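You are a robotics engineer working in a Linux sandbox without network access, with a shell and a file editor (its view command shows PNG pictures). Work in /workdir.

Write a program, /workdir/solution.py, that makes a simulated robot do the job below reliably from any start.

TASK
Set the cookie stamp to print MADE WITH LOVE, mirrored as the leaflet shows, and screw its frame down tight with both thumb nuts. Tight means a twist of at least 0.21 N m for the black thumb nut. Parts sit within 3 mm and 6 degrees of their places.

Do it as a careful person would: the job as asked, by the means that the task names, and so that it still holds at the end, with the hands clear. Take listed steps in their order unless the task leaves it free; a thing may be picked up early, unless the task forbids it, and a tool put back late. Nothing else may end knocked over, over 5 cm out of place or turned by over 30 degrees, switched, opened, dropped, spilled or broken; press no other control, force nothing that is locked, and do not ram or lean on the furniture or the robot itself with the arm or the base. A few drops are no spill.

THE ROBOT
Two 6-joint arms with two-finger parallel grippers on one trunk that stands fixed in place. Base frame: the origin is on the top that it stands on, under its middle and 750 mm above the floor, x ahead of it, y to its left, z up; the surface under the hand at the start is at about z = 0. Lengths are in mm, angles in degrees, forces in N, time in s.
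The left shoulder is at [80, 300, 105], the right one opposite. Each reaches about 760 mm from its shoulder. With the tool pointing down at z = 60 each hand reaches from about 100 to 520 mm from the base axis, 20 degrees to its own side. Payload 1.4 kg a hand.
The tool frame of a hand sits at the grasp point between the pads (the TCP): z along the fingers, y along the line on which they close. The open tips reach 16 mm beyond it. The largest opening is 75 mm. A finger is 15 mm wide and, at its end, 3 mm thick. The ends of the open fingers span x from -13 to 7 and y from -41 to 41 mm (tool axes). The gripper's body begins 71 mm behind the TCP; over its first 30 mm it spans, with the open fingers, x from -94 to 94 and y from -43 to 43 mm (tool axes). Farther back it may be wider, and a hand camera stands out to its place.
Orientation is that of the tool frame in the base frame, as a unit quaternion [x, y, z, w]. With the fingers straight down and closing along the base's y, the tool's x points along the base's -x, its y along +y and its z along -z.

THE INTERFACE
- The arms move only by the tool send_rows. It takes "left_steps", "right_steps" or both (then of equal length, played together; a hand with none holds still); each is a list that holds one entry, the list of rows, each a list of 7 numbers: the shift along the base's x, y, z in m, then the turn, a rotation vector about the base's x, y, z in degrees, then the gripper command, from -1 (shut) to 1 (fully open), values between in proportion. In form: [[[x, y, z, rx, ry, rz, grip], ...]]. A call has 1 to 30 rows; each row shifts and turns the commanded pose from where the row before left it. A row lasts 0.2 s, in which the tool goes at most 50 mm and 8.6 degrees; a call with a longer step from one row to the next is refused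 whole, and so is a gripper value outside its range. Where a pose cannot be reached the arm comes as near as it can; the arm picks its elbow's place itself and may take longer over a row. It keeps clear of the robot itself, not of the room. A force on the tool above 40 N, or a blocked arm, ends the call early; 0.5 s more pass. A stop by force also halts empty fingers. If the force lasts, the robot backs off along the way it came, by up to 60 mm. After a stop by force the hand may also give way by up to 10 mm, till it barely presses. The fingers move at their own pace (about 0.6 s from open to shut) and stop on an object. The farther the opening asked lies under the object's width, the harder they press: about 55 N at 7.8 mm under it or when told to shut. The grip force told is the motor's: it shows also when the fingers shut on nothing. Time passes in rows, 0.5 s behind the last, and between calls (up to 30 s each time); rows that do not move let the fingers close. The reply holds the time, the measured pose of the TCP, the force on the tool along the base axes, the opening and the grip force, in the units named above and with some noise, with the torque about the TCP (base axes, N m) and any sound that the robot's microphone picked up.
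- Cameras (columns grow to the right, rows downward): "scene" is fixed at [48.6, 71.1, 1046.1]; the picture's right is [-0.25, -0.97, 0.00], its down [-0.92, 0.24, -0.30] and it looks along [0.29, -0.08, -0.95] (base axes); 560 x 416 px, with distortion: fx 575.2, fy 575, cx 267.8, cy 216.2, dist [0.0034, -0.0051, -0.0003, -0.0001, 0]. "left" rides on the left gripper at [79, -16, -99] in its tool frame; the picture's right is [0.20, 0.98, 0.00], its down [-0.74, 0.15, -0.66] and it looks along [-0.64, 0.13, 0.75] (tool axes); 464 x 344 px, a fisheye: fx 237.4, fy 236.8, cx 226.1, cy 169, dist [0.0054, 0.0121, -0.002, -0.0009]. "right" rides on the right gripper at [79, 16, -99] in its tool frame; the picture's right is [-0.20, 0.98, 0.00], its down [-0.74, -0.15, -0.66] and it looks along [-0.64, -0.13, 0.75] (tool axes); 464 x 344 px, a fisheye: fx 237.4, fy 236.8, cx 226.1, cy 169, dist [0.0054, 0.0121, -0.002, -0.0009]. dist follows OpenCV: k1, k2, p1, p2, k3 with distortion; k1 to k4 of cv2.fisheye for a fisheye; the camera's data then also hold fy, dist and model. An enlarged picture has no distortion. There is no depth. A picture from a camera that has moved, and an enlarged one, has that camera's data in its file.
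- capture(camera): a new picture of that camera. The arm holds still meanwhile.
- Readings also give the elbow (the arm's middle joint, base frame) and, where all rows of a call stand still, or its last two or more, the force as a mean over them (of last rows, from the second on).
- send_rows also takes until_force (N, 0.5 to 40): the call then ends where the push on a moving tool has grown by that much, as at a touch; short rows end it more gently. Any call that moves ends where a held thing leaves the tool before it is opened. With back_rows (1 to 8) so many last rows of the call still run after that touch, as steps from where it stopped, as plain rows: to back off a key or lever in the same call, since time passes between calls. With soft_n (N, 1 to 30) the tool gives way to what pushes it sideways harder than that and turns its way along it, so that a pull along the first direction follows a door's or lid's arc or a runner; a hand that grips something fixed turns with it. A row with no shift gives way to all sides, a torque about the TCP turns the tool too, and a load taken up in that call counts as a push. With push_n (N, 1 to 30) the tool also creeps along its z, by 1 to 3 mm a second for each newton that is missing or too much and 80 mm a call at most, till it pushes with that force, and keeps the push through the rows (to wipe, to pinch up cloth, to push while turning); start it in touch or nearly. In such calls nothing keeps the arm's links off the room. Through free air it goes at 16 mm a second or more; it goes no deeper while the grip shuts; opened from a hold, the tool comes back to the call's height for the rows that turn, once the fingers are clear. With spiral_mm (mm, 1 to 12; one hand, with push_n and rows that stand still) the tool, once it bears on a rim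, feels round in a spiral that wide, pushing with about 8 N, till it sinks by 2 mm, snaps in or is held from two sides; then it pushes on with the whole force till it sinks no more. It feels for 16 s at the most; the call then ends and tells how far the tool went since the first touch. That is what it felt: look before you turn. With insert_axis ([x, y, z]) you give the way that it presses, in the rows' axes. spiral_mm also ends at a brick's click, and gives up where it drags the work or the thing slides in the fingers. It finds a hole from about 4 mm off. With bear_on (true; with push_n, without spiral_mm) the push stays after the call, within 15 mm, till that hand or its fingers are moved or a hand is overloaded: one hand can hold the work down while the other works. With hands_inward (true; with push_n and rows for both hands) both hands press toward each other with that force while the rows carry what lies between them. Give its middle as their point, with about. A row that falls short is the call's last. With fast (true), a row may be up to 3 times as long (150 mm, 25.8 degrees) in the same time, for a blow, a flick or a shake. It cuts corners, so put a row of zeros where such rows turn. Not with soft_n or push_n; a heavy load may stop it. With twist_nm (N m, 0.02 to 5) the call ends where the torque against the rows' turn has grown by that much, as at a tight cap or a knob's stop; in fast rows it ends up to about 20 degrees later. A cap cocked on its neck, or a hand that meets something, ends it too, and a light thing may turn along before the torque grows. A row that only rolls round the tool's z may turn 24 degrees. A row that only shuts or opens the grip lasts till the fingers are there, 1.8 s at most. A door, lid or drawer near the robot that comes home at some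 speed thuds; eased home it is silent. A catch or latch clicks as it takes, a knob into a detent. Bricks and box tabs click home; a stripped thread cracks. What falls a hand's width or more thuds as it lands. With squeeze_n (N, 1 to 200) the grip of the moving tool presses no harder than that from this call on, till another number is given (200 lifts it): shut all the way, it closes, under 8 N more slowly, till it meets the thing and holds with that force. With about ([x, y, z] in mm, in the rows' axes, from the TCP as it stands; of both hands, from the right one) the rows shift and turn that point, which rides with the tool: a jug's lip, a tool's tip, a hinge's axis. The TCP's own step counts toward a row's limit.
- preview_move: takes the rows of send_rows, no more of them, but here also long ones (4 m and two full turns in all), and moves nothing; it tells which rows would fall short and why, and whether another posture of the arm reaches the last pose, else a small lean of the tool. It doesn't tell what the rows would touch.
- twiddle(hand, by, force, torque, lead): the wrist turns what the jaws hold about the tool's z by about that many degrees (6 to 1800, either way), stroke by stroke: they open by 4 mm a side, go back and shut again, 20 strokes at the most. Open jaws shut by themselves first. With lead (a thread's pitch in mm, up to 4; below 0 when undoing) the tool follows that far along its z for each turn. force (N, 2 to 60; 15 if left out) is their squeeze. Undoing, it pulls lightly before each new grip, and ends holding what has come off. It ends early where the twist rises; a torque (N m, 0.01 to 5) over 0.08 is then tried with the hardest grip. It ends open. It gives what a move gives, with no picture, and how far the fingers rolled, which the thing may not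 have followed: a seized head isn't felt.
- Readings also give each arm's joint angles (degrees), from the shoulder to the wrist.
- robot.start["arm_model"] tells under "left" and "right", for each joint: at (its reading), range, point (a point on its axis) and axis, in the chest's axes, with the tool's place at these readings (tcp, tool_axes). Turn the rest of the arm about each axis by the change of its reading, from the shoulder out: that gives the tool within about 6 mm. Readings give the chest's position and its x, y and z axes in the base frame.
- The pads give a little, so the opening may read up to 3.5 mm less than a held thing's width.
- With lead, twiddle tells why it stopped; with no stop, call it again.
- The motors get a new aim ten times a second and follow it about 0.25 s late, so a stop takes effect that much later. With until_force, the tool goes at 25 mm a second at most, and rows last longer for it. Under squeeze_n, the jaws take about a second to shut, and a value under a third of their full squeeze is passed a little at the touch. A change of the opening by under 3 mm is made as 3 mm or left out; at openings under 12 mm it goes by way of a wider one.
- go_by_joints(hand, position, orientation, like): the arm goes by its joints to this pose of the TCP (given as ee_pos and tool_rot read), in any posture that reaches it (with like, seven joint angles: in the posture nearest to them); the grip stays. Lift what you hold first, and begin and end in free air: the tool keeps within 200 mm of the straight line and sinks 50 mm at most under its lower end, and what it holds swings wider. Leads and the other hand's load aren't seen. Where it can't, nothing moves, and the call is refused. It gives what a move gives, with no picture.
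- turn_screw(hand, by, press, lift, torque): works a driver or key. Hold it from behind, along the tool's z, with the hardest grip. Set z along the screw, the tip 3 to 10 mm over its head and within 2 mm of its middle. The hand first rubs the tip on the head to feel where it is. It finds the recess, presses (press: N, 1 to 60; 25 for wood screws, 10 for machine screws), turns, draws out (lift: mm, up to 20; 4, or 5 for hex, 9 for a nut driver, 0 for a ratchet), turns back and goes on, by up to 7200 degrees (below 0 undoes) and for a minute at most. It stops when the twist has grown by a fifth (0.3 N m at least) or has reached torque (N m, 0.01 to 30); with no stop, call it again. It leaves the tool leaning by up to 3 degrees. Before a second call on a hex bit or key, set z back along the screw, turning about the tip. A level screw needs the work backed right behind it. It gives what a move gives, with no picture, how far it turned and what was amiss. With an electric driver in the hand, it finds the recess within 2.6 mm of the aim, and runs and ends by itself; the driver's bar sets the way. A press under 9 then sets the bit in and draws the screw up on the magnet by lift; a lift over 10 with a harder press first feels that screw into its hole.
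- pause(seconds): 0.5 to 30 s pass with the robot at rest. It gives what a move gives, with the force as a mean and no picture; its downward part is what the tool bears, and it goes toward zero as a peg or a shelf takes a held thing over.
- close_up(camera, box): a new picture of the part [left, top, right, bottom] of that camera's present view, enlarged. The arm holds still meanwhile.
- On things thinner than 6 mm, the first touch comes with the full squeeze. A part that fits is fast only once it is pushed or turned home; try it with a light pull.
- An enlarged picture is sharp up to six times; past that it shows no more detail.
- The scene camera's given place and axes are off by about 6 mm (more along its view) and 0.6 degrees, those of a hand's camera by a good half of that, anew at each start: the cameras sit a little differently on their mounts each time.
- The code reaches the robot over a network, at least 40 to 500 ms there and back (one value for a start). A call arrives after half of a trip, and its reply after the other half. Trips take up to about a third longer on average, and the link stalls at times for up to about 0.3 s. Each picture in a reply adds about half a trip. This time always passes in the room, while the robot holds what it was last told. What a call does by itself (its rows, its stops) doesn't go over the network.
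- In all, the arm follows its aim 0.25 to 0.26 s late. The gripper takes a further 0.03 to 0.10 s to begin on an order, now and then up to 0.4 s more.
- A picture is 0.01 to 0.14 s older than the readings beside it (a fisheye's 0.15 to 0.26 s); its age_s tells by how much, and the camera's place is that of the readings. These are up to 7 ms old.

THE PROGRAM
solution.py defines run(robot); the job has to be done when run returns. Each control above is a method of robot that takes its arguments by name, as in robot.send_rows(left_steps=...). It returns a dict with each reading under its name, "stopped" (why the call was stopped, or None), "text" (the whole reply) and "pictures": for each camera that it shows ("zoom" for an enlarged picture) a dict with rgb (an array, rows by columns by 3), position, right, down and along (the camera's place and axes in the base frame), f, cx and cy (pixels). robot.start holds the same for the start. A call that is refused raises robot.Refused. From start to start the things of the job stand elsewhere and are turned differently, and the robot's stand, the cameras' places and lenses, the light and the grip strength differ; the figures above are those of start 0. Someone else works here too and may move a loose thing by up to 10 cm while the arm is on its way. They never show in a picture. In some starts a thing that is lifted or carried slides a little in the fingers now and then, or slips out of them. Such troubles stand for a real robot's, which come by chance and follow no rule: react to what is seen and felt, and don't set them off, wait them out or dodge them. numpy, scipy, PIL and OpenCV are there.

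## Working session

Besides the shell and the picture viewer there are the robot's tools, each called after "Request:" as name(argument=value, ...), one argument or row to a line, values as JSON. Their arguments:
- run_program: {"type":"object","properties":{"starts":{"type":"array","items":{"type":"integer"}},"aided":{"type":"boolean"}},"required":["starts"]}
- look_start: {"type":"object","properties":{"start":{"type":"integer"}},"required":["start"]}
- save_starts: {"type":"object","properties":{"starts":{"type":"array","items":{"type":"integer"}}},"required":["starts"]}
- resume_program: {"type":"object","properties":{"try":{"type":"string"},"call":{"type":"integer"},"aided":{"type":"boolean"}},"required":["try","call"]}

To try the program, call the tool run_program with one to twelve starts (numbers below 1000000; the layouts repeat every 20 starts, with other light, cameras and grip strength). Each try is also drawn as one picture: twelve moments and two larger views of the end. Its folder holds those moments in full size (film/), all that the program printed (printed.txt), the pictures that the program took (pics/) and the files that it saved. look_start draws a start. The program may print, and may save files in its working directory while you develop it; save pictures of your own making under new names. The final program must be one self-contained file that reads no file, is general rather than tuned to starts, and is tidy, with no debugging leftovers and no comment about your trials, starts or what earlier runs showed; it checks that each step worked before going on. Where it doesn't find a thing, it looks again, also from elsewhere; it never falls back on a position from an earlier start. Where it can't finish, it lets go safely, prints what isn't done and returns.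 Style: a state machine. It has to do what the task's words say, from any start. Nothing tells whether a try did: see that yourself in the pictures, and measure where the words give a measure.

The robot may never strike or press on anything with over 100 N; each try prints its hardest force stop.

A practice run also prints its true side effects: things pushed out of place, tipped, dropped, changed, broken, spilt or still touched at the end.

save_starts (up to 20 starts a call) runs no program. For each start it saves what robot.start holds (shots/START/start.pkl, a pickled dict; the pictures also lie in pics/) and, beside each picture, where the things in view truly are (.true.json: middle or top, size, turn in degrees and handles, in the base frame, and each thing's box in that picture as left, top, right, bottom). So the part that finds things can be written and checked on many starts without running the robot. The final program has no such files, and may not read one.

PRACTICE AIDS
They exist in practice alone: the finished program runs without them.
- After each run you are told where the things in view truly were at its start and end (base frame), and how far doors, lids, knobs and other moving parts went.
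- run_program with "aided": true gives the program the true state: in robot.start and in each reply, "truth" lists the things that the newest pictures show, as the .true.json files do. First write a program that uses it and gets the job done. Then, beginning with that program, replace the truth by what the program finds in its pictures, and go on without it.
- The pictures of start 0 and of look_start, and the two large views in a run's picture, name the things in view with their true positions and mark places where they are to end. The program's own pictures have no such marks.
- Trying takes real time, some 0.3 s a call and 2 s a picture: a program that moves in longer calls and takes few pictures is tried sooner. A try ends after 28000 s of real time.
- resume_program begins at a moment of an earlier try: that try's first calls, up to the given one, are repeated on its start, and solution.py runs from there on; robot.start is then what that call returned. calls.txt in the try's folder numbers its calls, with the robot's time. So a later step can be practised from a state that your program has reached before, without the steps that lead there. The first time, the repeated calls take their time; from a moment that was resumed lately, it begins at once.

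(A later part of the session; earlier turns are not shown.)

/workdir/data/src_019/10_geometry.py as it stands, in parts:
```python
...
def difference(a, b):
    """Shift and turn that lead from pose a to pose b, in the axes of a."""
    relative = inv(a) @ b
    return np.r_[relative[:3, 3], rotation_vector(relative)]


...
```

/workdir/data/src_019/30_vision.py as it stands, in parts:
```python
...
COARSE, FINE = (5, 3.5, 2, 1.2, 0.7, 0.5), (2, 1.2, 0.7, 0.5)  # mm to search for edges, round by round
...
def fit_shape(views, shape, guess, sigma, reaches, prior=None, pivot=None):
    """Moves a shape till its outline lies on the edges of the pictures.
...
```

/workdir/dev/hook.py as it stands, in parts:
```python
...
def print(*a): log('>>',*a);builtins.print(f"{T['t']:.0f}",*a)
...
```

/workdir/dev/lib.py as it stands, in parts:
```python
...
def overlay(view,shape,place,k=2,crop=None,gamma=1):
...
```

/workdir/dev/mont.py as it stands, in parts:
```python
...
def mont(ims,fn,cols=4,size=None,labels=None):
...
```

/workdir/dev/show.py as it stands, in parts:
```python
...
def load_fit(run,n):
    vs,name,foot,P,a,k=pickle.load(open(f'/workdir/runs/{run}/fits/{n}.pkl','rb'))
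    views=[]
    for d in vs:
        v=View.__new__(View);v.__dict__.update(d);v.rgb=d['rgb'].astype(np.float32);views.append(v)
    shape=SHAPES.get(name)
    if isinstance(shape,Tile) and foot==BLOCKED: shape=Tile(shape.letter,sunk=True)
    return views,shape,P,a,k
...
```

```bash
cd /workdir && sed -n '28,200p' src/65_finding.py
```

```text
    def surroundings(self, margin):
        return self.middle + prism(rectangle(1, 1), -1, 1) * (np.ptp(self.points, axis=0) / 2 + margin)


def resting(shape, axes, point):
    """The pose with these axes in which a shape stands on that point."""
    thing = Thing(shape, pose(axes[:3, :3]))
    return pose(axes[:3, :3], np.asarray(point) - [*thing.middle[:2], thing.points[:, 2].min()])


def lying_at(view, pixel, block):
    """Where a small thing lies that shows at this pixel, on the block or the table. None if that is too far off."""
    point = view.on_level(pixel, Block.HEIGHT + 12)
    if np.any(np.abs(apply(inv(block), point)[:2]) > Block.OUTLINE[2]):
        point = view.on_level(pixel, 14)
    steep = view.eye[2] - point[2] > 0.45 * norm(view.eye - point)
    return point if steep and 100 < point[0] < 640 and abs(point[1]) < 620 else None


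def pink_patches(view, block, least=70):
    """Points in the pink patches of at least so many square mm that no known thing explains."""
    square = np.ones((3, 3), np.uint8)
    mask = cv2.morphologyEx((view.share(PINK) > 0.2).astype(np.uint8), cv2.MORPH_CLOSE, square)
    mask = cv2.morphologyEx(mask * ~view.blocked(4.0), cv2.MORPH_OPEN, square)
    _, _, stats, middles = cv2.connectedComponentsWithStats(mask)
    for size, middle in zip(stats[1:, cv2.CC_STAT_AREA], middles[1:]):
        point = lying_at(view, middle, block)
        if point is not None and least < size / view.scale(point) ** 2 < 4000:
            yield point


def black_patches(view, block):
    """Contrast and place of each patch of a nut's size that is darker than nearly all around it."""
    step, half, centre = 2.0, 280, view.on_level(view.middle, 15)
    view = view.masked([apply(block, prism(pocket, 0)) for pocket in Block.FIGURE[:-1]])
    plan, known = view.from_above(np.log(view.rgb + 10), centre, half, step)
    brightness = np.where(known, plan.max(axis=2), 50).astype(np.float32)
    core = cv2.dilate(cv2.blur(brightness + np.ptp(plan, axis=2) / 2, (3, 3)), disc(3))
    ring = np.round(circle(26 / step, corners=10)).astype(int)
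    around = np.sort([np.roll(cv2.blur(brightness, (3, 3)), offset, (0, 1)) for offset in ring], axis=0)
    contrast = np.where(around[4] < 9, around[1] - core, 0).astype(np.float32)
    for v, u in np.argwhere((contrast == cv2.dilate(contrast, disc(6))) & (contrast > 0.1)):
        point = lying_at(view, view.project(centre + [u * step - half, v * step - half, 0]), block)
        if point is not None:
            yield contrast[v, u] * (view.eye - point)[2] / norm(view.eye - point), point


def find_flat(views, shape, figure, centre, half, depth=0.0):
    """Fits a level shape whose figure lies at the height of centre, so far above its origin."""
    guesses = [shift(0, 0, -depth) @ guess for guess in search_flat(views, figure, np.array(centre, float), half)]
    return best_fit(views, shape, guesses, [15, 15, 1, 0.3, 0.3, 5], (8, 5, 3, 2))


def find_leaflet(views):
    """The leaflet is the large sheet that is whiter than what lies around its outline."""
    axes = turn(0, Leaflet.LEAN, 0)
    places = np.array([[x, y, 0] for x in range(420, 620, 4) for y in range(-250, 201, 10)], float)

    def border(grow):
        half = Leaflet.HALF_WIDTH + grow
        return apply(axes, [[0, y, -grow] for y in range(-200, 201, 16)]
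                     + [[0, y, z] for y in (-half, half) for z in range(15, 200, 20)])

    score = 0
    for view in views:
        whiteness, clear = np.log(view.rgb.min(axis=2) + 20), (~view.blocked(2.0)).astype(np.float32)
        inner, outer = (view.project(places[:, None] + border(grow)) for grow in (-6, 6))
        seen = view.contains(inner) * view.contains(outer) * view.sample(clear, inner) * view.sample(clear, outer)
        score = score + (seen * np.clip(view.sample(whiteness, inner) - view.sample(whiteness, outer), -0.2, 0.2)).sum(axis=1)
    return fit_shape(views, LEAFLET, shift(*places[score.argmax()]) @ axes, [8, 10, 0.5, 0.3, 1, 2], (8, 5, 3))


def tile_guesses(view, point):
    """For each way to rest, the poses near a point in which a tile covers the most pink."""
    step, half, radius = 0.8, 44, 28
    pink, known = view.from_above(np.clip((view.share(PINK) - 0.08) / 0.25, 0, 1), point, half, step)
    votes = (2 * cv2.morphologyEx(pink, cv2.MORPH_CLOSE, np.ones((7, 7), np.uint8)) - 1) * known
    ray = (point - view.eye) / (point - view.eye)[2]
    for rest, period in ((0, 180), (1, 360), (3, 360), (5, 180)):
        found = []
        for yaw in range(0, period, 15):
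            place = resting(TILES[None], spin(yaw) @ Tile.RESTS[rest], point - [0, 0, 12])
            stencil = np.zeros((2 * radius + 1, 2 * radius + 1), np.float32)
            for solid in (Tile.FOOT, Tile.HEAD):
                offsets = apply(place, solid) - point
                corners = np.round((offsets - ray * offsets[:, 2:])[:, :2] / step + radius).astype(np.int32)
                cv2.fillConvexPoly(stencil, cv2.convexHull(corners), 1)
            stencil = 1.5 * stencil - 0.5 * cv2.dilate(stencil, np.ones((5, 5), np.uint8))
            _, score, _, corner = cv2.minMaxLoc(cv2.matchTemplate(votes, stencil, cv2.TM_CCORR))
            found.append((score, shift(*(np.array(corner) + radius) * step - half, 0) @ place))
        yield [place for _, place in sorted(found, key=lambda item: -item[0])[:period // 60]]


def read_letter(view, place):
    """The upright tile whose letter matches the picture, or None if none does so clearly."""
    zone = (paint(view, [(Tile.FACE, 1)], place)[0] > 0) & ~view.blocked()
    if zone.sum() < 150:
        return None
    shades = np.array([0, 0, 0, 0, 0, 0.45, 1], np.float32)
    matches = []
    for letter in Tile.STROKES:
        for yaw in range(0, TILES[letter].SYMMETRY, 180):
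            tile = Thing(TILES[letter], place @ spin(yaw))
            labels = paint(view, tile.shape.parts(apply(inv(tile.pose), view.eye)), tile.pose)[0]
            drawn, seen = (image[zone & (labels > 0)] for image in (cv2.GaussianBlur(shades[labels], (0, 0), 1.2), view.rgb[..., 1]))
            matches.append((np.mean((drawn - drawn.mean()) * seen) / (drawn.std() * seen.std() + 1e-6), tile))
    (second, _), (first, tile) = sorted(matches, key=lambda item: item[0])[-2:]
    return tile if first > 0.8 and first - second > 0.04 else None


def find_upright_tile(view, point):
    fit = best_fit([view], TILES[None], next(tile_guesses(view, point)), [6, 6, 4, 1.5, 1.5, 12], COARSE, 0.9)
    tile = read_letter(view, fit.pose) if fit.support > 0.6 else None
    if tile:
        tile.pose = fit_shape([view], tile.shape, tile.pose, [3, 3, 3, 1.5, 1.5, 5], FINE).pose
    return tile


def agreed_fit(views, shape, guess, sigma):
    """The fit to several pictures, and how it holds up in each of them though their cameras be a little off."""
    joint = fit_shape(views, shape, guess, sigma, COARSE[1:5])
    joint.support = np.mean([fit_shape([view], shape, joint.pose, [2, 2, 1, 1, 1, 1], FINE).support for view in views])
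    return joint


def find_toppled_tile(views, point):
    sigma = [6, 6, 4, 6, 6, 12]
    rough = [fit_shape(views[:1], TILES[None], guess, sigma, COARSE) for group in tile_guesses(views[0], point) for guess in group]
    return max((agreed_fit(views, TILES[None], fit.pose, sigma) for fit in rough), key=lambda fit: fit.support)


def dark_middle(view, point):
    """The pixel in the middle of the patch of a nut's size that holds the most black and brass."""
    scale, clear = view.scale(point), ~view.blocked(2.0)
    brightness = np.log(view.rgb.max(axis=2) + 10)
    darkest, around = np.percentile(brightness[clear], (3, 40))
    darkness = np.clip((around - brightness) / max(around - darkest, 0.2) - 0.3 + (view.share(WOOD) > 0.3), -0.1, 0.4) * clear
    cover = cv2.filter2D(darkness.astype(np.float32), -1, disc(round(13 * scale)), borderType=cv2.BORDER_CONSTANT)
    return cv2.minMaxLoc(cover)[3]


def crossing(views, pixels, near):
    """The point nearest to the rays through these pixels."""
    across = [np.eye(3) - np.outer(view.ray(pixel), view.ray(pixel)) for view, pixel in zip(views, pixels)]
    pull = np.eye(3) / 500
    return np.linalg.solve(sum(across) + pull, sum(part @ view.eye for part, view in zip(across, views)) + pull @ near)


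def less_brass(views, fit):
    """The fit of a nut, with less support for whatever is yellow where its black knob should be."""
    for view in views:
        labels = paint(view, NUT.parts(apply(inv(fit.pose), view.eye)), fit.pose)[0]
        knob = np.isin(labels, (1, 2)) & ~view.blocked()
        fit.support -= np.sum(view.share(WOOD)[knob] > 0.24) / (knob.sum() + 1) / len(views)
    return fit


def find_nut(views, point):
    """A nut lies flat or upside down, leans on an edge or stands on its rim."""
    pixels = [dark_middle(view, point) for view in views]
    axes = [np.eye(4), turn(180, 0, 0)] + [spin(yaw) @ turn(0, lean, 0) for lean in (40, 90) for yaw in range(0, 360, 40)]
    sigma, fits = [5, 5, 5, 12, 12, 12], []
    for middle in (crossing(views, pixels, point), *(views[0].on_level(pixels[0], height) for height in (10, 19)), point):
        guesses = [shift(*middle) @ each @ shift(0, 0, Nut.KNOB / 2) for each in axes]
        rough = [less_brass(views, fit_shape(views, NUT, guess, sigma, (4, 3, 2, 1.5))) for guess in guesses]
        fits += [less_brass(views, agreed_fit(views, NUT, fit.pose @ spin(yaw), sigma))
                 for fit in sorted(rough, key=lambda fit: -fit.support)[:4] for yaw in (0, 20, -20)]
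        if any(fit.support > 0.8 for fit in fits):
            break
    return max(fits, key=lambda fit: fit.support)
```

```bash
cd /workdir && cat dev/show.py dev/lib.py; sed -n '/^def fit_shape/,/^def refit/p' src/30_vision.py; sed -n 95,200p src/20_shapes.py; python dev/show.py a.png 021_start69:341,342,347
```

```text
"""usage: show.py out.png run:N run:N ...  -> overlays of logged fits"""
import sys; sys.path.insert(0,'/workdir/dev')
from lib import *
SHAPES={s.name:s for s in[BLOCK,FRAME,NUT,LEAFLET,TRAY,BOARD,*TILES.values()]}
def load_fit(run,n):
    vs,name,foot,P,a,k=pickle.load(open(f'/workdir/runs/{run}/fits/{n}.pkl','rb'))
    views=[]
    for d in vs:
        v=View.__new__(View);v.__dict__.update(d);v.rgb=d['rgb'].astype(np.float32);views.append(v)
    shape=SHAPES.get(name)
    if isinstance(shape,Tile) and foot==BLOCKED: shape=Tile(shape.letter,sunk=True)
    return views,shape,P,a,k
def draw(v,shape,P):
    im=overlay(v,shape,P,k=1) if shape is not None and P is not None and P[:3,3].any() else v.rgb.astype(np.uint8).copy()
    m=v.blocked().astype(np.uint8);c,_=cv2.findContours(m,cv2.RETR_LIST,cv2.CHAIN_APPROX_SIMPLE);cv2.drawContours(im,c,-1,(255,0,0),1)
    return im
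if __name__=='__main__':
    ims=[];L=[]
    for s in sys.argv[2:]:
        run,ns=s.split(':')
        for n in ns.split(','):
            views,shape,P,a,k=load_fit(run,n)
            for v in views: ims.append(draw(v,shape,P));L.append(f'{run[-7:]} #{n}')
    mont(ims,sys.argv[1],cols=min(4,len(ims)),size=400,labels=L)
import glob,sys,pickle,json,time
sys.path.insert(0,'/workdir/dev')
from mont import mont
for _f in sorted(glob.glob('/workdir/src/*.py')): exec(compile(open(_f).read(),_f,'exec'))
np.set_printoptions(precision=2,suppress=True,linewidth=200)
def campose(p): return pose(Rotation.from_matrix(np.array([p['right'],p['down'],p['along']],float).T).as_matrix(),p['position'])
def overlay(view,shape,place,k=2,crop=None,gamma=1):
    im=np.clip(255*(view.rgb/255)**gamma,0,255).astype(np.uint8)
    im=cv2.resize(im,None,fx=k,fy=k,interpolation=cv2.INTER_CUBIC)
    pts,n,kind=outline_points(view,shape.parts(apply(inv(place),view.eye)),place,shape.edges,view.blocked(),shape.spacing)
    uv=(view.project(apply(place,pts))+.5)*k-.5
    for (u,v),c in zip(uv,kind): cv2.circle(im,(int(round(u*16)),int(round(v*16))),12,[(0,255,0),(0,120,255),(255,255,0),(0,255,255)][c%4],-1,cv2.LINE_AA,4)
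    if crop and len(uv):
        c=(uv.min(0)+uv.max(0))/2;h=int(np.ptp(uv,axis=0).max()/2+crop*k)
        im=cv2.getRectSubPix(im,(2*h,2*h),tuple(np.round(c)))
    return im
def measured(view,shape,place,reach=1.0):
    pts,n,kind=outline_points(view,shape.parts(apply(inv(place),view.eye)),place,shape.edges,view.blocked(),shape.spacing)
    w=apply(place,pts);uv=view.project(w);sc=view.scale(np.median(w,axis=0))
    o,c=find_edges(view,uv,n,kind,shape.edges,max(2,reach*sc));k=c>.5
    return uv[k]+o[k,None]*n[k],n[k],np.array([list(shape.edges)[i][0] for i in kind[k]]),sc
def edge_dist(view,shape,place,m):
    uv,n,lab,sc=m;A=[];B=[];L=[]
    for p,l in shape.parts(apply(inv(place),view.eye)):
        px=view.project(apply(place,p));h=px[cv2.convexHull(px.astype('f4'),returnPoints=False).ravel()];A.append(h);B.append(np.roll(h,-1,0));L+=[l]*len(h)
    A=np.vstack(A);B=np.vstack(B);t=B-A;ln=norm(t,axis=1)+1e-9;t=t/ln[:,None];N=t[:,::-1]*[1,-1]
    d=uv[:,None]-A;a=(d*t).sum(2);s=(d*N).sum(2);D=np.hypot(a-np.clip(a,0,ln),s)+100*((n@N.T<.8)|(lab[:,None]!=np.array(L)))
    i=D.argmin(1);r=np.arange(len(i));return np.clip(s[r,i],-20,20)/sc
def refine_dims(items,make,d0,sig=(50,50,50,20,20,20),dsig=1.0,reach=1.0,rounds=2):
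    """items: [views, pose, extra]; make(dims, extra)->shape"""
    d=np.array(d0,float);d0=d.copy();n=len(d)
    for it in range(rounds):
        M=[[measured(v,make(d,getattr(v,'extra',e)),T,reach) for v in vs] for vs,T,e in items]
        H=np.diag(1/np.broadcast_to(dsig,(n,))**2);g=H@(d0-d);back=[];allr=[]
        for (vs,T,e),ms in zip(items,M):
            f=lambda dd,x: np.concatenate([edge_dist(v,make(dd,getattr(v,'extra',e)),T@displacement(x),m) for v,m in zip(vs,ms)])
            r=f(d,np.zeros(6));Jd=np.array([(r-f(d+np.eye(n)[i]*.02,np.zeros(6)))/.02 for i in range(n)]).T;Jx=np.array([(r-f(d,np.eye(6)[i]*.02))/.02 for i in range(6)]).T
            w=1/(1+(r/.4)**2)**2/.2**2*((np.abs(Jd).max(1)<5)&(np.abs(Jx).max(1)<8));allr.append(r)
            Hx=np.linalg.inv(Jx.T@(Jx*w[:,None])+np.diag(1/np.array(sig)**2.));Hdx=Jd.T@(Jx*w[:,None]);gx=Jx.T@(w*r)
            H+=Jd.T@(Jd*w[:,None])-Hdx@Hx@Hdx.T;g+=Jd.T@(w*r)-Hdx@Hx@gx;back.append((Hx,Hdx,gx))
        dd=np.linalg.solve(H,g);d=d+dd
        for itx,(Hx,Hdx,gx) in zip(items,back): itx[1]=itx[1]@displacement(Hx@(gx-Hdx.T@dd))
        print(it,d,'mad',np.median(np.abs(np.concatenate(allr))).round(3))
    return d
def fit_shape(views, shape, guess, sigma, reaches, prior=None, pivot=None):
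    """Moves a shape till its outline lies on the edges of the pictures.

    sigma tells how freely it may stray from the prior pose: three shifts and three turns, in the
    base's axes or those of a pivot. reaches tells how many mm to search for edges in each round.
    """
    prior = guess if prior is None else prior
    place = guess.copy()
    hidden = [view.blocked() for view in views]
    local = pose(prior[:3, :3]) if pivot is None else inv(pivot) @ prior
    straying = np.kron(np.eye(2), local[:3, :3])
    straying[:3, 3:] = np.radians(np.cross(local[:3, 3], local[:3, :3].T).T)
    stiffness = straying.T @ np.diag(np.asarray(sigma, float) ** -2) @ straying
    support, count = 0.0, 0
    for reach in reaches:
        seen = []
        for view, mask in zip(views, hidden):
            parts = shape.parts(apply(inv(place), view.eye))
            points, normals, kind = outline_points(view, parts, place, shape.edges, mask, shape.spacing)
            if len(points) < 6:
                continue
            world = apply(place, points)
            pixels = view.project(world)
            pixel_reach = max(2.0, reach * view.scale(np.median(world, axis=0)))
            offsets, clarity = find_edges(view, pixels, normals, kind, shape.edges, pixel_reach)
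            jacobian = np.stack([np.sum((view.project(apply(place @ displacement(nudge), points)) - pixels)
                                        * normals, axis=1) / 0.05 for nudge in np.eye(6) * 0.05], axis=1)
            tolerance = max(0.9, 0.13 * view.scale(np.median(world, axis=0)))
            seen.append((jacobian, offsets, clarity, np.full(len(points), pixel_reach), np.full(len(points), tolerance)))
        if not seen:
            return Fit(place, 0.0, 0)
        jacobian, offsets, clarity, pixel_reach, tolerance = (np.concatenate(x) for x in zip(*seen))
        strayed = difference(prior, place)
        change = np.zeros(6)
        for narrow in (1.0, 0.6, 0.4, 0.25, 0.2):
            width = np.maximum(pixel_reach * narrow, tolerance)
            weight = clarity / (1 + ((offsets - jacobian @ change) / width) ** 2) ** 2
            weight *= min(1.0, 60 / len(offsets)) / (0.5 * width) ** 2
            change = np.linalg.solve(jacobian.T @ (jacobian * weight[:, None]) + stiffness,
                                     jacobian.T @ (offsets * weight) - stiffness @ strayed)
        place = place @ displacement(change)
        on_edge = (np.abs(offsets - jacobian @ change) < 1.5 * tolerance) & (clarity > 0.3)
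        support, count = float(on_edge.mean()), len(offsets)
    return Fit(place, support, count)


def best_fit(views, shape, guesses, sigma, reaches, good_enough=1.0, **options):
    """The best supported of the fits from several guesses."""
    best = Fit(np.eye(4), -1.0, 0)
    for guess in guesses:
        fit = fit_shape(views, shape, guess, sigma, reaches, **options)
        best = max(best, fit, key=lambda each: each.support * min(1.0, each.count / 30))
        if best.support >= good_enough:
            break
    return best


def refit(view, shape, place, play, guesses, freedom, pivot=None):


class Fingers:
    """Both fingers in the tool's axes."""

    TIP = 16.0
    # z, back edge, front edge, inner face and outer face (both from half the gap)
    SECTIONS = [(16, -4.5, 7, -0.06, 2.83), (-8, -25.75, 6.7, 0.3, 7.3), (-38, -60, 7, 0, 23), (-60, -94, 7, 0, 27)]
    edges = {(1, 0): DARK}
    spacing = 0.7

    def __init__(self, gap):
        self.pieces = [np.array([[x, side * (gap / 2 + y), z] for z, *sizes in pair
                                 for x in sizes[:2] for y in sizes[2:]], float)
                       for pair in zip(self.SECTIONS, self.SECTIONS[1:]) for side in (-1, 1)]

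    def parts(self, eye):
        return [(piece, BLOCKED) for piece in self.pieces[2:]] + [(piece, 1) for piece in self.pieces[:2]]


class Frame:
    """Origin in the middle of its plate's top, x toward an ear."""

    name = "frame"
    THICKNESS, WALL_HEIGHT, WALL_X, WALL_Y = 2.0, 19.0, 51.3, 54.5
    SQUEEZE, PUSH, SYMMETRY, RESTS = 55, 4, 180, [np.eye(4)]
    WAY_IN, PLAY = (15, 20, 5, 0), (1, 1, 0.02, 0.02, 0.02, 1)
    FIGURE = [rectangle(42.6, 7.57, 0, y) for y in (-34, 0, 34)]
    EARS = [np.array([[50, -31.3], [50, 31.3], [106.1, 13.1], [106.1, -13.1]]) * [side, 1] for side in (-1, 1)]
    edges = {(3, 1): NOT_STEEL, (2, 0): None, (4, 2): None}
    spacing = 1.5

    def __init__(self):
        self.walls = rims(self.WALL_X, self.WALL_Y, 2, -self.THICKNESS, self.WALL_HEIGHT)
        self.solids = self.walls + [prism(plate, -self.THICKNESS, 0)
                                    for plate in (rectangle(self.WALL_X, self.WALL_Y), *self.EARS)]
        self.grasps = [Grasp(pinch((x * side, y * side, self.WALL_HEIGHT), yaw + flip, tilt, 12 - abs(tilt) / 10), 3, True)
                       for x, y, yaw in ((0, self.WALL_Y, 0), (self.WALL_X, 0, 90))
                       for side in (-1, 1) for flip in (0, 180) for tilt in (0, -10, -20, 10)]

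    def parts(self, eye):
        return ([(prism(ear, 0), 2) for ear in self.EARS] + [(prism(rectangle(self.WALL_X, self.WALL_Y), 0), 1)]
                + [(prism(slot, 0), 3) for slot in self.FIGURE]
                + [(prism(circle(3.4, x), 0), 4) for x in (-Block.STUD_X, Block.STUD_X)]
                + [(wall, BLOCKED) for wall in self.walls])


class Nut:
    """Origin in the middle of its top, x toward a lobe."""

    name = "thumb nut"
    HEIGHT, KNOB, WIDTH, BORE = 14.8, 11.8, 24.4, circle(3.56)
    SQUEEZE, PUSH, SYMMETRY = 30, 4, 60
    WAY_IN, PLAY = (13.5, 18, 10, 6), (0.03, 0.03, 2, 0.1, 0.1, 15)
    RESTS = [np.eye(4), *(turn(0, 90, 0) @ spin(lobe) for lobe in range(0, 360, 30)), turn(180, 0, 0)]
    LOBES = [np.array([[0, 0]] + [heading(lobe + angle)[:2] * radius for angle, radius in
                                  ((-30, 12.04), (-10, 13.52), (-4, 13.9), (4, 13.9), (10, 13.52), (30, 12.04))])
             for lobe in range(0, 360, 60)]
    edges = {(1, 0): DARK, (2, 0): DARK, (2, 1): None, (3, 2): DARK, (3, 4): DARK, (4, 2): WOOD, (1, 4): NOT_WOOD, (4, 0): None}
    spacing = 0.8

    def __init__(self):
        self.solids = [prism(circle(14), -self.KNOB, 0), prism(circle(9), -self.HEIGHT, -self.KNOB)]
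        self.grasps = [Grasp(pinch((0, 0, -4 - 2 * (abs(tilt) > 60)), yaw, tilt, 4.5), 28 if yaw % 60 else self.WIDTH,
                             yaw % 60 == 0 and abs(tilt) <= 10)
                       for yaw in range(0, 360, 30) for tilt in range(-180, 180, 10) if yaw % 60 == 0 or abs(tilt) > 40]

    def parts(self, eye):
        hub = [(self.solids[1], 4)]
        knob = [(prism(lobe, -self.KNOB, 0), 1) for lobe in self.LOBES]
        if eye[2] > 0:
            return hub + knob + [(prism(lobe, 0), 2) for lobe in self.LOBES] + [(prism(self.BORE, 0), 3)]
        if eye[2] < -self.HEIGHT:
            return knob + [(prism(lobe, -self.KNOB), 2) for lobe in self.LOBES] + hub + [(prism(self.BORE, -self.HEIGHT), 3)]
        return hub + knob


class Tile:
    """Origin in the middle of its sole, x along the row, y toward the top of its letter."""

    FOOT_TOP, HEAD_TOP, HEIGHT = 9.15, 21.25, 24.35
    SQUEEZE, PUSH = 25, 8
    WAY_IN, PLAY = (7.5, 24, 4, 0), (1, 1, 0.03, 0.1, 0.1, 2)
    RESTS = [np.eye(4), turn(0, 90.5, 0), turn(0, -90.5, 0), turn(100, 0, 0), turn(-100, 0, 0), turn(180, 0, 0)]
    FOOT = np.vstack([prism(rectangle(7.55, 7.55), 0), prism(rectangle(9.06, 9.06), 2, FOOT_TOP)])
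    HEAD = prism(rectangle(8.91, 6.9), FOOT_TOP, HEAD_TOP)
    FACE = prism(rectangle(6.8, 5.8), HEAD_TOP, HEIGHT)  # the room that any letter takes
    # The mirrored letters as seen from above: lines through x, y, x, y and so on.
    STROKES = {
        "A": [(-5.15, -4.8, 0, 4.8, 5.15, -4.8), (-3.5, -1.6, 3.5, -1.6)],
        "D": [(4.6, 4.8, 0, 4.8, -3.1, 3.3, -4.4, 0, -3.1, -3.3, 0, -4.8, 4.6, -4.8, 4.6, 4.8)],
        "E": [(-4.6, 4.8, 4.6, 4.8, 4.6, -4.8, -4.6, -4.8), (4.6, 0, -2.55, 0)],
        "F": [(-4.6, 4.8, 4.6, 4.8, 4.6, -4.8), (4.6, 0, -2.55, 0)],
        "H": [(-4.6, 4.8, -4.6, -4.8), (4.6, 4.8, 4.6, -4.8), (-4.6, 0, 4.6, 0)],
        "I": [(0, 4.8, 0, -4.8)],
        "K": [(4.65, 4.8, 4.65, -4.8), (4.65, -0.7, -4.6, 4.8), (1.5, 1, -4.6, -4.8)],
        "L": [(4, 4.8, 4, -4.8, -4.4, -4.8)],
        "M": [(-5.8, -4.8, -5.8, 4.8, 0, -1.35, 5.8, 4.8, 5.8, -4.8)],
        "O": [(5.2, 0, 3.7, 3.4, 0, 4.8, -3.7, 3.4, -5.2, 0, -3.7, -3.4, 0, -4.8, 3.7, -3.4, 5.2, 0)],
        "T": [(-5, 4.8, 5, 4.8), (0, 4.8, 0, -4.8)],
        "V": [(-5.15, 4.8, 0, -4.8, 5.15, 4.8)],
        "Y": [(-5.15, 4.8, 0, 0, 5.15, 4.8), (0, 0, 0, -4.8)],
    }
    edges = {(1, 0): PINK, (2, 0): PINK, (3, 0): PINK, (4, 0): PINK, (2, 1): None, (4, 3): None,
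             (5, 4): NOT_PINK, (6, 4): NOT_PINK}
    spacing = 0.7
```

View /workdir/view/a.png

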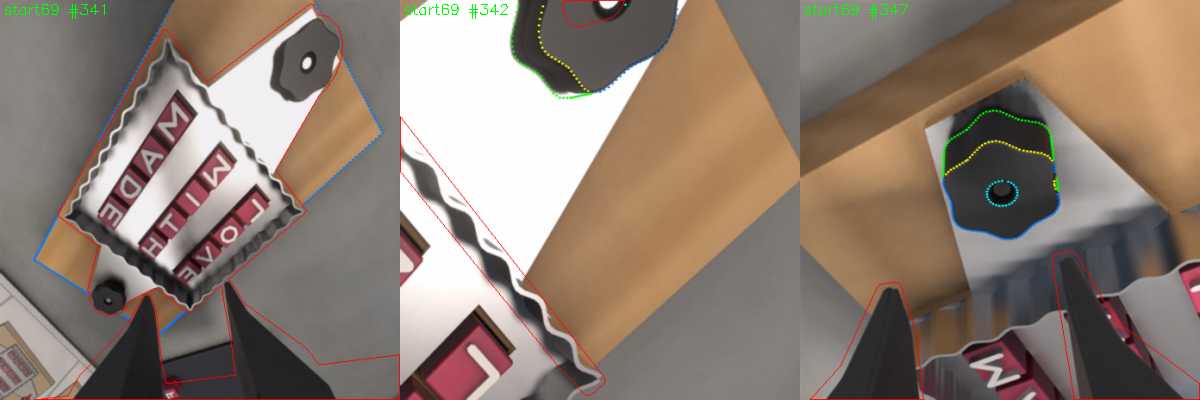

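```bash
cd /workdir && cat > /tmp/t1.py <<'E'
import sys; sys.path.insert(0,'/workdir/dev')
from show import *
views,shape,P,a,k=load_fit('021_start66',195)
v=views[0];seat=a[0];print(seat[:3,3],P[:3,3],v.eye)
ims=[]
for re in (FINE,COARSE):
    f=fit_shape([v],shape,seat,shape.PLAY,re);print(f.support,f.count,difference(seat,f.pose))
ims=[overlay(v,shape,seat,k=3,crop=15),overlay(v,shape,f.pose,k=3,crop=15),overlay(v,shape,P,k=3,crop=15)]
mont(ims,'a.png',cols=3,size=450)
print(FINE,COARSE)
E
python /tmp/t1.py; for s in 66 69 78; do echo == $s; grep -B26 "could not be lined up" runs/021_start$s/log.txt | grep -E "settle|lined|block" | cut -c1-130 | head -18; done; echo; grep -B12 -A8 "block is not where" runs/021_start77/log.txt | cut -c1-150
```

```text
[422.51 -64.19  19.71] [421.68 -67.32  15.88] [423.62  61.78 124.05]
0.6290322580645161 124 [ 2.8   0.92 -0.02 -0.04 -0.03  0.66]
0.6428571428571429 126 [ 2.79  0.85 -0.02 -0.04 -0.03  0.16]
(2, 1.2, 0.7, 0.5) (5, 3.5, 2, 1.2, 0.7, 0.5)
== 66
[518s c236]     settle right [ 0.8 -1.4  1.4  0.1 -0.3 -2.4] F [-0.8 -1.  -1.3]
[518s c238]     fit#84 block 1.00/529 [424.9 -53.2  27.9] yaw -98.4 lean 0.4
[522s c239]     settle right [-1.  -1.   0.4  0.1 -0.4 -2.1] F [1.9 0.3 0.5]
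[522s c240]     fit#85 block 1.00/520 [425.5 -54.   27.5] yaw -98.5 lean 0.2
[523s c241]     settle right [-0.2 -0.9 -7.1  0.3 -0.3 -2.2] F [ 0.4 -0.3 -2.5]
[523s c242]     fit#86 block 1.00/517 [425.5 -54.1  28.6] yaw -98.5 lean 0.2
[525s c243]     settle right [  0.    1.2 -17.7  -0.4   0.1  -2.1] F [ 0.4  0.  -2.6]
[525s c244]     fit#87 block 1.00/530 [425.3 -54.1  28.2] yaw -98.5 lean 0.2
[526s c245]     settle right [ -0.2   1.  -18.   -0.5   0.2  -2. ] F [ 2.4  0.5 -1. ]
[526s c246]     fit#88 block 1.00/529 [425.5 -53.8  27.9] yaw -98.5 lean 0.2
[527s c247]     settle right [ -0.6   0.9 -17.9  -0.3   0.1  -2. ] F [-1.2 -0.9 -0.1]
[527s c248]     fit#89 block 1.00/530 [425.4 -53.8  27.4] yaw -98.5 lean 0.2
[529s c249]     settle right [ -1.    0.4 -17.3  -0.1  -0.1  -2. ] F [-1.2 -0.8  0.4]
[529s c250]     fit#90 block 1.00/522 [425.3 -53.8  27. ] yaw -98.5 lean 0.2
[530s c251]     settle right [-1.6 -0.5 -6.9  1.1 -0.8 -2. ] F [-3.1 -1.6 -0.9]
[530s c252]     fit#91 block 1.00/517 [425.2 -53.8  27.3] yaw -98.5 lean 0.2
[530s c252] >> Setback: the tile M could not be lined up.
[538s c257]     settle right [ -0.7  -7.9 -17.2   0.8  -0.6  -2.8] F [-1.9 -1.7  0. ]
== 69
[927s c474]     settle left [-1.6 -0.4 -3.1  0.5 -0.4  0.2] F [-0.2  0.3  0.6]
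[931s c475]     settle left [-0.6 -0.5 -1.8  0.3  0.   0.2] F [ 0.7 -0.1  1. ]
[948s c481]     settle left [ 2.4  0.   2.3  0.7 -0.2 -0. ] F [ 1.7 -1.3  1.8]
[948s c483]     fit#182 block 0.94/278 [297.6 -58.8  27.6] yaw -154.2 lean 0.3
[951s c484]     settle left [-1.3  1.9 -2.3 -0.1  0.   0.2] F [-0.1 -0.8  0.8]
[951s c485]     fit#183 block 0.93/259 [298.  -59.2  27.7] yaw -154.3 lean 0.5
[955s c486]     settle left [-0.3 -0.8  3.1  0.4 -0.2  0.3] F [ 1.  -1.2 -0.2]
[955s c487]     fit#184 block 0.99/248 [298.7 -59.   28. ] yaw -154.4 lean 0.2
[958s c488]     settle left [-1.2  0.4  0.2 -0.  -0.1  0.1] F [ 0.7 -2.2  0.6]
[958s c489]     fit#185 block 1.00/251 [298.9 -58.8  27.9] yaw -154.4 lean 0.2
[962s c490]     settle left [-1.3  0.2  1.4  0.1 -0.2  0.2] F [ 1.2 -0.7  0.1]
[962s c491]     fit#186 block 0.99/251 [299.7 -58.1  28.1] yaw -154.2 lean 0.2
[966s c492]     settle left [-2.7  1.  -1.3 -0.1  0.   0.4] F [ 2.  -2.3  1.6]
[966s c493]     fit#187 block 0.91/255 [300.3 -58.3  28.5] yaw -154.5 lean 0.6
[969s c494]     settle left [-2.1  0.4 -1.  -0.   0.1  0.2] F [ 1.1 -1.2  0. ]
[969s c495]     fit#188 block 0.93/254 [300.7 -58.   28.1] yaw -154.5 lean 0.5
[973s c496]     settle left [-1.6  0.1  1.   0.1 -0.1  0.3] F [ 0.6 -0.4  0.8]
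[973s c497]     fit#189 block 0.93/249 [301.  -57.8  28.3] yaw -154.4 lean 0.5
== 78
[1170s c559]     settle right [ 2.1 -2.2  1.   0.3  0.2  0.3] F [-2.3 -0.4 -1.5]
[1174s c560]     settle right [ 0.9 -1.7  3.1  0.2  0.1  0.3] F [-2.4  0.  -0.1]
[1179s c561]     settle right [-0.4 -1.6  0.4  0.2 -0.1  0.3] F [-3.3  0.2 -1.7]
[1195s c567]     settle right [-1.1  0.1  1.1  0.1  0.3  0. ] F [ 1.1  0.6 -0.9]
[1195s c569]     fit#203 block 0.93/149 [352.3 -51.9  27.5] yaw -167.3 lean 1.5
[1199s c570]     settle right [-0.6 -2.6  0.3 -0.1  0.1  0.2] F [ 0.6  0.9 -1. ]
[1199s c571]     fit#204 block 0.91/164 [351.8 -51.9  27.6] yaw -167.4 lean 1.3
[1202s c572]     settle right [-1.6 -2.2  0.   0.1 -0.   0.3] F [ 0.1  1.1 -0.7]
[1202s c573]     fit#205 block 0.98/176 [352.2 -52.2  27.3] yaw -167.3 lean 1.9
[1206s c574]     settle right [-1.5 -0.6 -1.9  0.2 -0.5  0.4] F [ 0.8  0.9 -0.8]
[1206s c575]     fit#206 block 0.75/259 [352.4 -54.3  26.5] yaw -167.5 lean 0.5
[1210s c576]     settle right [-1.4 -0.1 -2.2  0.  -0.2  0.2] F [ 0.4  0.3 -0.6]
[1210s c577]     fit#207 block 1.00/185 [351.2 -50.7  29. ] yaw -167.6 lean 0.1
[1214s c578]     settle right [-0.7 -2.4  1.2  0.6 -0.   0.2] F [ 2.8  2.5 -0.7]
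[1214s c579]     fit#208 block 0.90/153 [352.9 -52.1  28.3] yaw -167.5 lean 0.8
[1218s c580]     settle right [-0.9  0.2  2.  -0.2  0.   0.2] F [ 1.5  1.  -0.4]
[1218s c581]     fit#209 block 0.84/161 [351.8 -51.6  27.7] yaw -167.6 lean 1.0
[1222s c582]     settle right [-1.1 -1.9 -1.  -0.1  0.1  0.1] F [-0.4  0.1 -1.2]

[1255s c638]   stroke resisted False
[1258s c640]     grip (40,) 40.2 tool [233.9  42.5  53.7] F [-0.2 -0.2 -0.3]
[1258s c640]   STROKE 180 h 2.8 [3.1, 2.6, 1.8] [0.04, -0.08, 0.04] block -2.3 [327.6  38.6]
[1264s c642]     fit#239 block 0.96/251 [327.6  39.1  29.7] yaw -2.5 lean 1.0
[1264s c643]     fit#240 thumb nut 0.73/181 [235.2  41.8  48.5] yaw 14.9 lean 0.5
[1264s c643]       refit moved [-0.  -0.  -0.8 -0.   0.  -1.8]
[1267s c644]     grip (0, 8) 24.3 tool [235.3  41.3  55.6] F [ 2.   1.5 -0.6]
[1269s c645]   call send_rows stopped in row 6 (right hand): the torque grew by the amount asked; the commanded pose is now the measured one ['stopped
[1269s c645]   stroke resisted True
[1271s c647]     grip (40,) 40.2 tool [235.4  41.8  54.8] F [0.6 1.7 1.2]
[1271s c647]   STROKE 25 h 2.0 [0.5, 0.4, 0.8] [-0.02, -0.07, -0.04] block -2.5 [327.6  39.1]
[1273s c649]     fit#241 block 0.48/296 [326.   38.7  29.5] yaw -1.4 lean 0.4
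[1273s c649] >> Setback: the block is not where it was.
[1276s c651] overviews # 242
[1276s c651]     fit#243 block 0.97/120 [324.5  29.8  30.8] yaw -6.5 lean 5.6
[1289s c655] overviews # 244
[1289s c655]     fit#245 block 1.00/154 [328.9  32.9  27.4] yaw -4.2 lean 0.5
[1294s c659] overviews # 246
[1294s c659] things block[329, 33, 22] tray[405, 282, 7] leaflet[645, 112, 111]30 tile T[318, 33, 31] tile M[363, 64, 31] tile L[358, -4, 31] tile K[4
[1294s c659] STATE 659
[1294s c659] SCREW left 0 -325 -505
```

View /workdir/view/a.png

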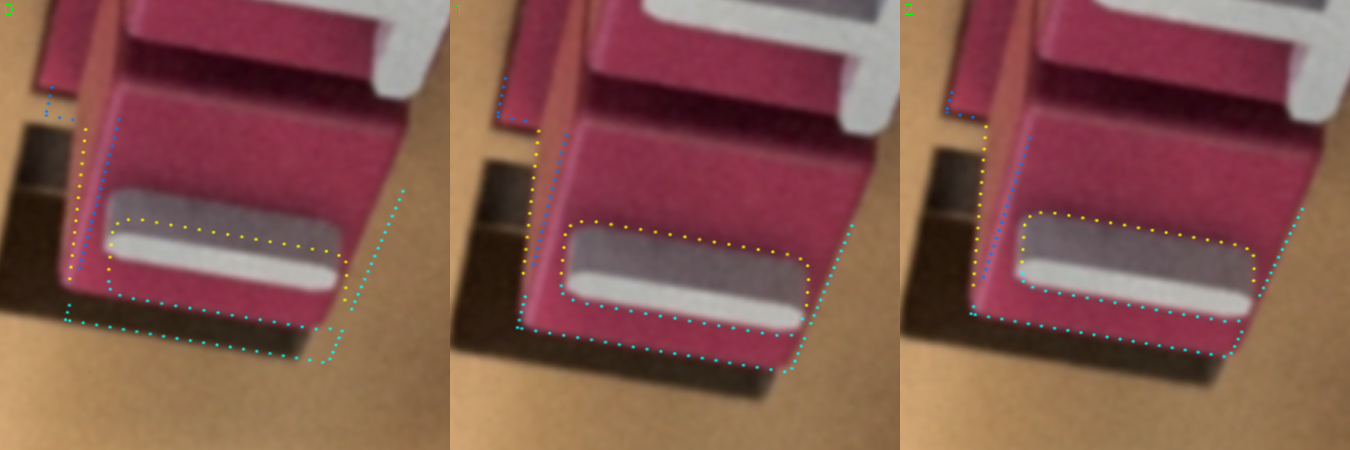

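```bash
cd /workdir && cat src/50_arm.py
```

```text
# ----------------------------------------------------------------------------------------------
# Moving an arm and looking with its camera
# ----------------------------------------------------------------------------------------------


class Mishap(Exception):
    """A step did not work out. The state that took it looks again and decides how to go on."""


class Replan(Mishap):
    """All is well, but a closer look has shown that the plan won't do."""


class Stopped(Mishap):
    """A move ended early: at a force or a torque, or as the fingers lost their hold."""


def camera_pose(picture):
    axes = Rotation.from_matrix(np.array([picture["right"], picture["down"], picture["along"]], float).T)
    return pose(axes.as_matrix(), picture["position"])


class Arm:
    """Poses are true ones, as the calibration has them; angles are as the motors read them."""

    DRAG = np.array([0.3, 1.05, 0.85, 0.72, 0.68, 0.63])  # how far a joint trails its aim after a slide
    SLIDE = 0.8
    BACKLASH = np.array([0.12, 0.0, 0.0, 0.0, 0.12, 0.12])
    STIFFNESS = np.array([80.0, 80, 80, 10, 10, 10])  # N m for each radian that the aim lies ahead
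    OPEN = 75
    TRAVEL_HEIGHT = 68.0  # of the lowest point of hand and load

    def __init__(self, robot, side):
        self.robot, self.side = robot, side
        self.chain = Chain(robot.start, side)
        self.lens = robot.start["pictures"][side]
        self.read_mount = inv(self.chain.start_tool) @ camera_pose(self.lens)
        self.mount = self.read_mount.copy()
        self.offsets, self.tool_offset = np.zeros(6), np.eye(4)
        self.angles = self.chain.inverse(self.chain.start_tool)
        self.told, self.doubt = self.chain.start_tool, 1.0  # the commanded pose, and how unsure it is
        self.play = np.zeros(6)
        self.opening = self.gap = self.OPEN
        self.load = np.zeros((0, 3))
        self.reply = robot.start

    # Where the arm is and where it can go

    @property
    def tool(self):
        return self.tool_at(self.angles + self.play)

    @property
    def aim(self):
        angles = self.chain.inverse(self.told)
        return self.angles if angles is None else angles

    def tool_at(self, angles):
        return self.chain.forward(angles + self.offsets) @ self.tool_offset

    def angles_for(self, tool, spare=0.0):
        """The angles for a pose, or None unless they keep so many degrees to spare."""
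        angles = self.chain.inverse(tool @ inv(self.tool_offset))
        if angles is None or self.chain.margin(angles - self.offsets) < spare + 1.0:
            return None
        return angles - self.offsets

    def leaning_out(self, tool):
        """The angles for a pose, with the tool leaning outward as far as the wrist needs it."""
        axis = heading(bearing(tool[:2, 3] - self.chain.foot) - 90)
        for lean in np.arange(0, 60, 0.5):
            angles = self.angles_for(pose((turn(*axis * lean) @ tool)[:3, :3], tool[:3, 3]))
            if angles is not None:
                return angles
        raise Mishap(f"the {self.side} arm does not reach that far")

    def outline(self):
        return np.vstack([*hand_points(round(self.gap)), self.load])

    # Calls to the robot

    def call(self, control, **arguments):
        self.reply = reply = getattr(self.robot, control)(**arguments)
        self.gap = reply[f"{self.side}_finger_gap"]
        read = pose(Rotation.from_quat(reply[f"{self.side}_tool_rot"]).as_matrix(), reply[f"{self.side}_ee_pos"])
        angles = self.chain.inverse(read)
        self.play = np.clip(self.play + self.angles - angles, -self.BACKLASH, self.BACKLASH)
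        self.angles = angles
        if reply["stopped"] or "out of reach" in reply["text"] or "push_n" in arguments:
            self.told, self.doubt = read, 30.0
        return reply

    def send(self, aims, **options):
        """Sends the rows that lead the motors' aim through these angles."""
        grip = float(np.clip(2 * self.opening / self.OPEN - 1, -1, 1))
        while aims := self.in_short_steps(aims):
            rows = [[*self.row_to(self.chain.forward(aim)), grip] for aim in aims[:30]]
            reply = self.call("send_rows", **{f"{self.side}_steps": [rows]}, **options)
            if reply["stopped"]:
                raise Stopped(f"the {self.side} arm {reply['stopped'].split(';')[0]}")
            aims = aims[30:]

    def in_short_steps(self, aims):
        track = [self.aim]
        for aim in aims:
            aim = np.clip(aim, self.chain.low + 0.2, self.chain.high - 0.2)
            step = difference(self.chain.forward(track[-1]), self.chain.forward(aim))
            count = math.ceil(max(norm(step[:3]) / 46, norm(step[3:]) / 8.2, 1))
            track.extend(np.linspace(track[-1], aim, count + 1)[1:])
        return track[1:]

    def row_to(self, wanted):
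        """Moves the commanded pose on by a row, with just the digits that the robot keeps."""
        step = np.round((wanted[:3, 3] - self.told[:3, 3]) / 1000, 4)
        roll = np.round(rotation_vector(wanted @ inv(self.told)), 2)
        self.told = pose((turn(*roll) @ self.told)[:3, :3], self.told[:3, 3] + 1000 * step)
        return step.tolist() + roll.tolist()

    def leading(self, path):
        """Aims that lead the joints through these angles, ahead of them by their friction."""
        aims, lag, turned_at = [], np.clip(self.aim - self.angles, -self.DRAG, self.DRAG), self.angles
        for angles in path:
            moving = np.abs(angles - turned_at) > 0.1
            lag = np.where(moving, np.sign(angles - turned_at) * self.DRAG, lag)
            turned_at = np.where(moving, angles, turned_at)
            if not aims:
                aims.append(self.angles + lag)
            aims.append(angles + lag)
        return aims

    def follow(self, path, rest=2, **options):
        aims = self.leading(path)
        self.send(aims + aims[-1:] * rest, **options)

    def grip(self, opening, squeeze=200):
        self.opening = opening
        self.send([self.aim] * 3, squeeze_n=squeeze)

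    # Short moves

    def steps(self, start, goal, step):
        """Angles from start to goal, so many mm of the tool's way apart."""
        way = difference(self.tool_at(start), self.tool_at(goal))
        return list(np.linspace(start, goal, math.ceil(max(norm(way[:3]) / step, norm(way[3:]) / 6, 1)) + 1)[1:])

    def above(self, angles, rise):
        return self.leaning_out(raised(self.tool_at(angles), rise))

    def swung(self, angles, point, height):
        """The angles with only the shoulder turned, till a point of the tool is at that height."""
        angles = angles.copy()
        for _ in range(3):
            x, y, z = apply(self.tool_at(angles), point)
            angles[1] += math.degrees((z - height) / (norm([x, y] - self.chain.foot) - self.chain.shoulder[0]))
        return angles

    def lift(self, rise):
        self.follow(self.steps(self.angles, self.above(self.angles, rise), 7))

    def ease(self):
        """Takes the aim back to where the joints are, so that they press no more."""
        self.send([self.angles])

    def touch_down(self, point, height):
        """Swings a point of the tool gently down toward that height."""
        self.follow(self.steps(self.angles, self.swung(self.angles, point, height), 2.5), rest=1)

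    def straining(self, point, force, twist=0.0):
        """How far the aim has to lie ahead of the joints for a point of the tool to push and twist like this."""
        here, work = self.tool_at(self.angles), []
        for there in map(self.tool_at, self.angles + np.degrees(np.eye(6) / 1000)):
            work.append((apply(there, point) - apply(here, point)) @ force
                        + 1000 * math.radians(rotation_vector(there @ inv(here))[2]) * twist)
        return np.degrees(work / self.STIFFNESS)

    def press(self, point, height, force, stir):
        """Pushes a point of the tool straight down toward that height, and tells the height that it got to.

        Stirring, with a light force to all sides in turn, frees a part that has caught on an edge.
        """
        way = np.clip(height - apply(self.tool, point)[2], -8, 0)
        aims = self.leading(self.steps(self.angles, self.leaning_out(shift(0, 0, way) @ self.tool_at(self.angles)), 2.5))
        aims += [aims[-1] + self.straining(point, [0, 0, -share * force]) for share in (0.35, 0.7, 1)]
        stirred = [aims[-1] + self.straining(point, 0.35 * force * heading(angle), 0.15 * heading(1.5 * angle)[1])
                   for angle in range(0, 720 * stir, 45)]
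        self.send(aims + stirred + aims[-1:] * 2)
        reached = apply(self.tool, point)[2]
        self.ease()
        return reached

    def settle(self, goal, rise):
        """Comes down to these angles from so many mm above them.

        The joints stick and slip in small moves, but end alike after a longer slide. So those that
        the way down hardly turns first back off and come again. What is still missing afterward
        tells where the aim really lies, and the next try is the better for it.
        """
        top = self.above(goal, rise)
        sliding = np.abs(goal - top) > self.SLIDE
        outward = np.where(np.abs(goal - self.chain.high) < 45, 1, -1)
        sense = np.where(sliding, np.sign(goal - top), outward)
        goal, push = goal + sense * self.BACKLASH, sense * self.DRAG
        top = np.where(sliding, top, goal)
        ready = top + push * np.where(sliding, 0.6, 1)
        backed = np.where(sliding, ready, top - push - sense * self.SLIDE)
        self.send(self.leading(self.steps(self.angles, top, 10)) + [backed, backed, (backed + 3 * ready) / 4, ready, ready]
                  + [angles + push for angles in self.steps(top, goal, 6)] + [goal + push, goal + push, goal])
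        miss = norm(difference(self.tool_at(goal), self.tool_at(self.angles))[:3])
        trust = self.doubt / (self.doubt + 1)
        plausible = min(1.0, 2.5 * math.sqrt(self.doubt + 1) / (miss + 0.01))
        self.told, self.doubt = self.chain.forward(goal + trust * plausible * (self.angles - goal)), trust + 0.5

    # Long moves

    def way_up(self, angles, outline):
        """Angles that take the hand from these straight up to the travelling height."""
        way, tool = [angles], self.tool_at(angles)
        while apply(self.tool_at(way[-1]), outline)[:, 2].min() < self.TRAVEL_HEIGHT:
            way.append(self.leaning_out(shift(0, 0, 12 * len(way)) @ tool))
        return way

    def way_across(self, stations, outline):
        """Angles through the stations, with the shoulder lifted where the hand would sink."""
        way = []
        for a, b in zip(stations, stations[1:]):
            span = np.abs(b - a)
            count = math.ceil(max(span[:3].max() / (3.5 if len(self.load) else 5), span[3:].max() / 7.5, 1))
            for angles in np.linspace(a, b, count + 1)[1:]:
                for _ in range(3):
                    points = apply(self.tool_at(angles), outline)
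                    lowest = points[points[:, 2].argmin()]
                    missing = max(0.0, self.TRAVEL_HEIGHT - lowest[2])
                    angles[1] -= math.degrees(missing / norm(lowest[:2] - self.chain.foot))
                way.append(angles)
        return way

    def travel(self, goal, tall):
        """Goes up, across and down to these angles, keeping clear of the tall obstacles."""
        outline = self.outline()
        up, down = self.way_up(self.angles, outline), self.way_up(goal, outline)[::-1]
        drawn_in = [np.r_[angles[0], -85, 85, 80, 0, angles[5]] for angles in (up[-1], down[0])]
        ends = min(tall.clearance(apply(self.tool_at(angles), outline)) for angles in (up[-1], down[0]))
        for detour in ([], [np.mean(drawn_in, axis=0)], drawn_in):
            across = self.way_across([up[-1], *detour, down[0]], outline)
            if min(tall.clearance(apply(self.tool_at(angles), outline)) for angles in across) > min(28, ends - 2):
                break
        self.follow(up[1:] + across + down[1:], rest=3)
        self.doubt = max(self.doubt, 3.0)

    # Pictures

    def view_of(self, picture):
        tool = self.tool
        blockers = [apply(tool, piece) for piece in Fingers(self.gap).pieces + [prism(rectangle(58, 62, -36, 0), -90, -58)]]
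        return View(picture, tool @ self.mount, blockers)

    def look(self, points=None):
        """A picture of all that the camera sees, or an enlarged one of these points."""
        if points is None:
            picture = self.robot.capture(camera=self.side)["pictures"][self.side]
        else:
            whole = View(self.lens, self.tool @ self.mount)
            pixels = np.clip(whole.project(points), 0, whole.size)
            half = np.maximum(np.ptp(pixels, axis=0) / 2, 36)
            middle = np.clip((pixels.min(axis=0) + pixels.max(axis=0)) / 2, half, whole.size - half)
            box = [int(x) for x in np.r_[middle - half, middle + half]]
            picture = self.robot.close_up(camera=self.side, box=box)["pictures"]["zoom"]
        return self.view_of(picture)

    def viewpoints(self, point, distances, tall, slant=15):
        """Angles at which the camera sees a point from such distances, by slant off the tool's z."""
        eye, outline = self.mount[:3, 3], self.outline()
        outward = bearing(point[:2] - self.chain.foot)
        for distance in distances:
            target = eye * [1, 0, 1] + turn(0, -slant, 0)[:3, 2] * distance
            for azimuth in range(-105, 106, 35):
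                for lean in (0, 12, 24, 36, 48):
                    axes = turn(*heading(outward - 90) * lean) @ spin(outward + azimuth) @ DOWN
                    tool = shift(*point) @ axes @ shift(*-target)
                    angles = self.angles_for(tool, 2)
                    if angles is not None:
                        points = apply(tool, outline)
                        if points[:, 2].min() > self.TRAVEL_HEIGHT - 10 and tall.clearance(points) > 25:
                            yield angles
```

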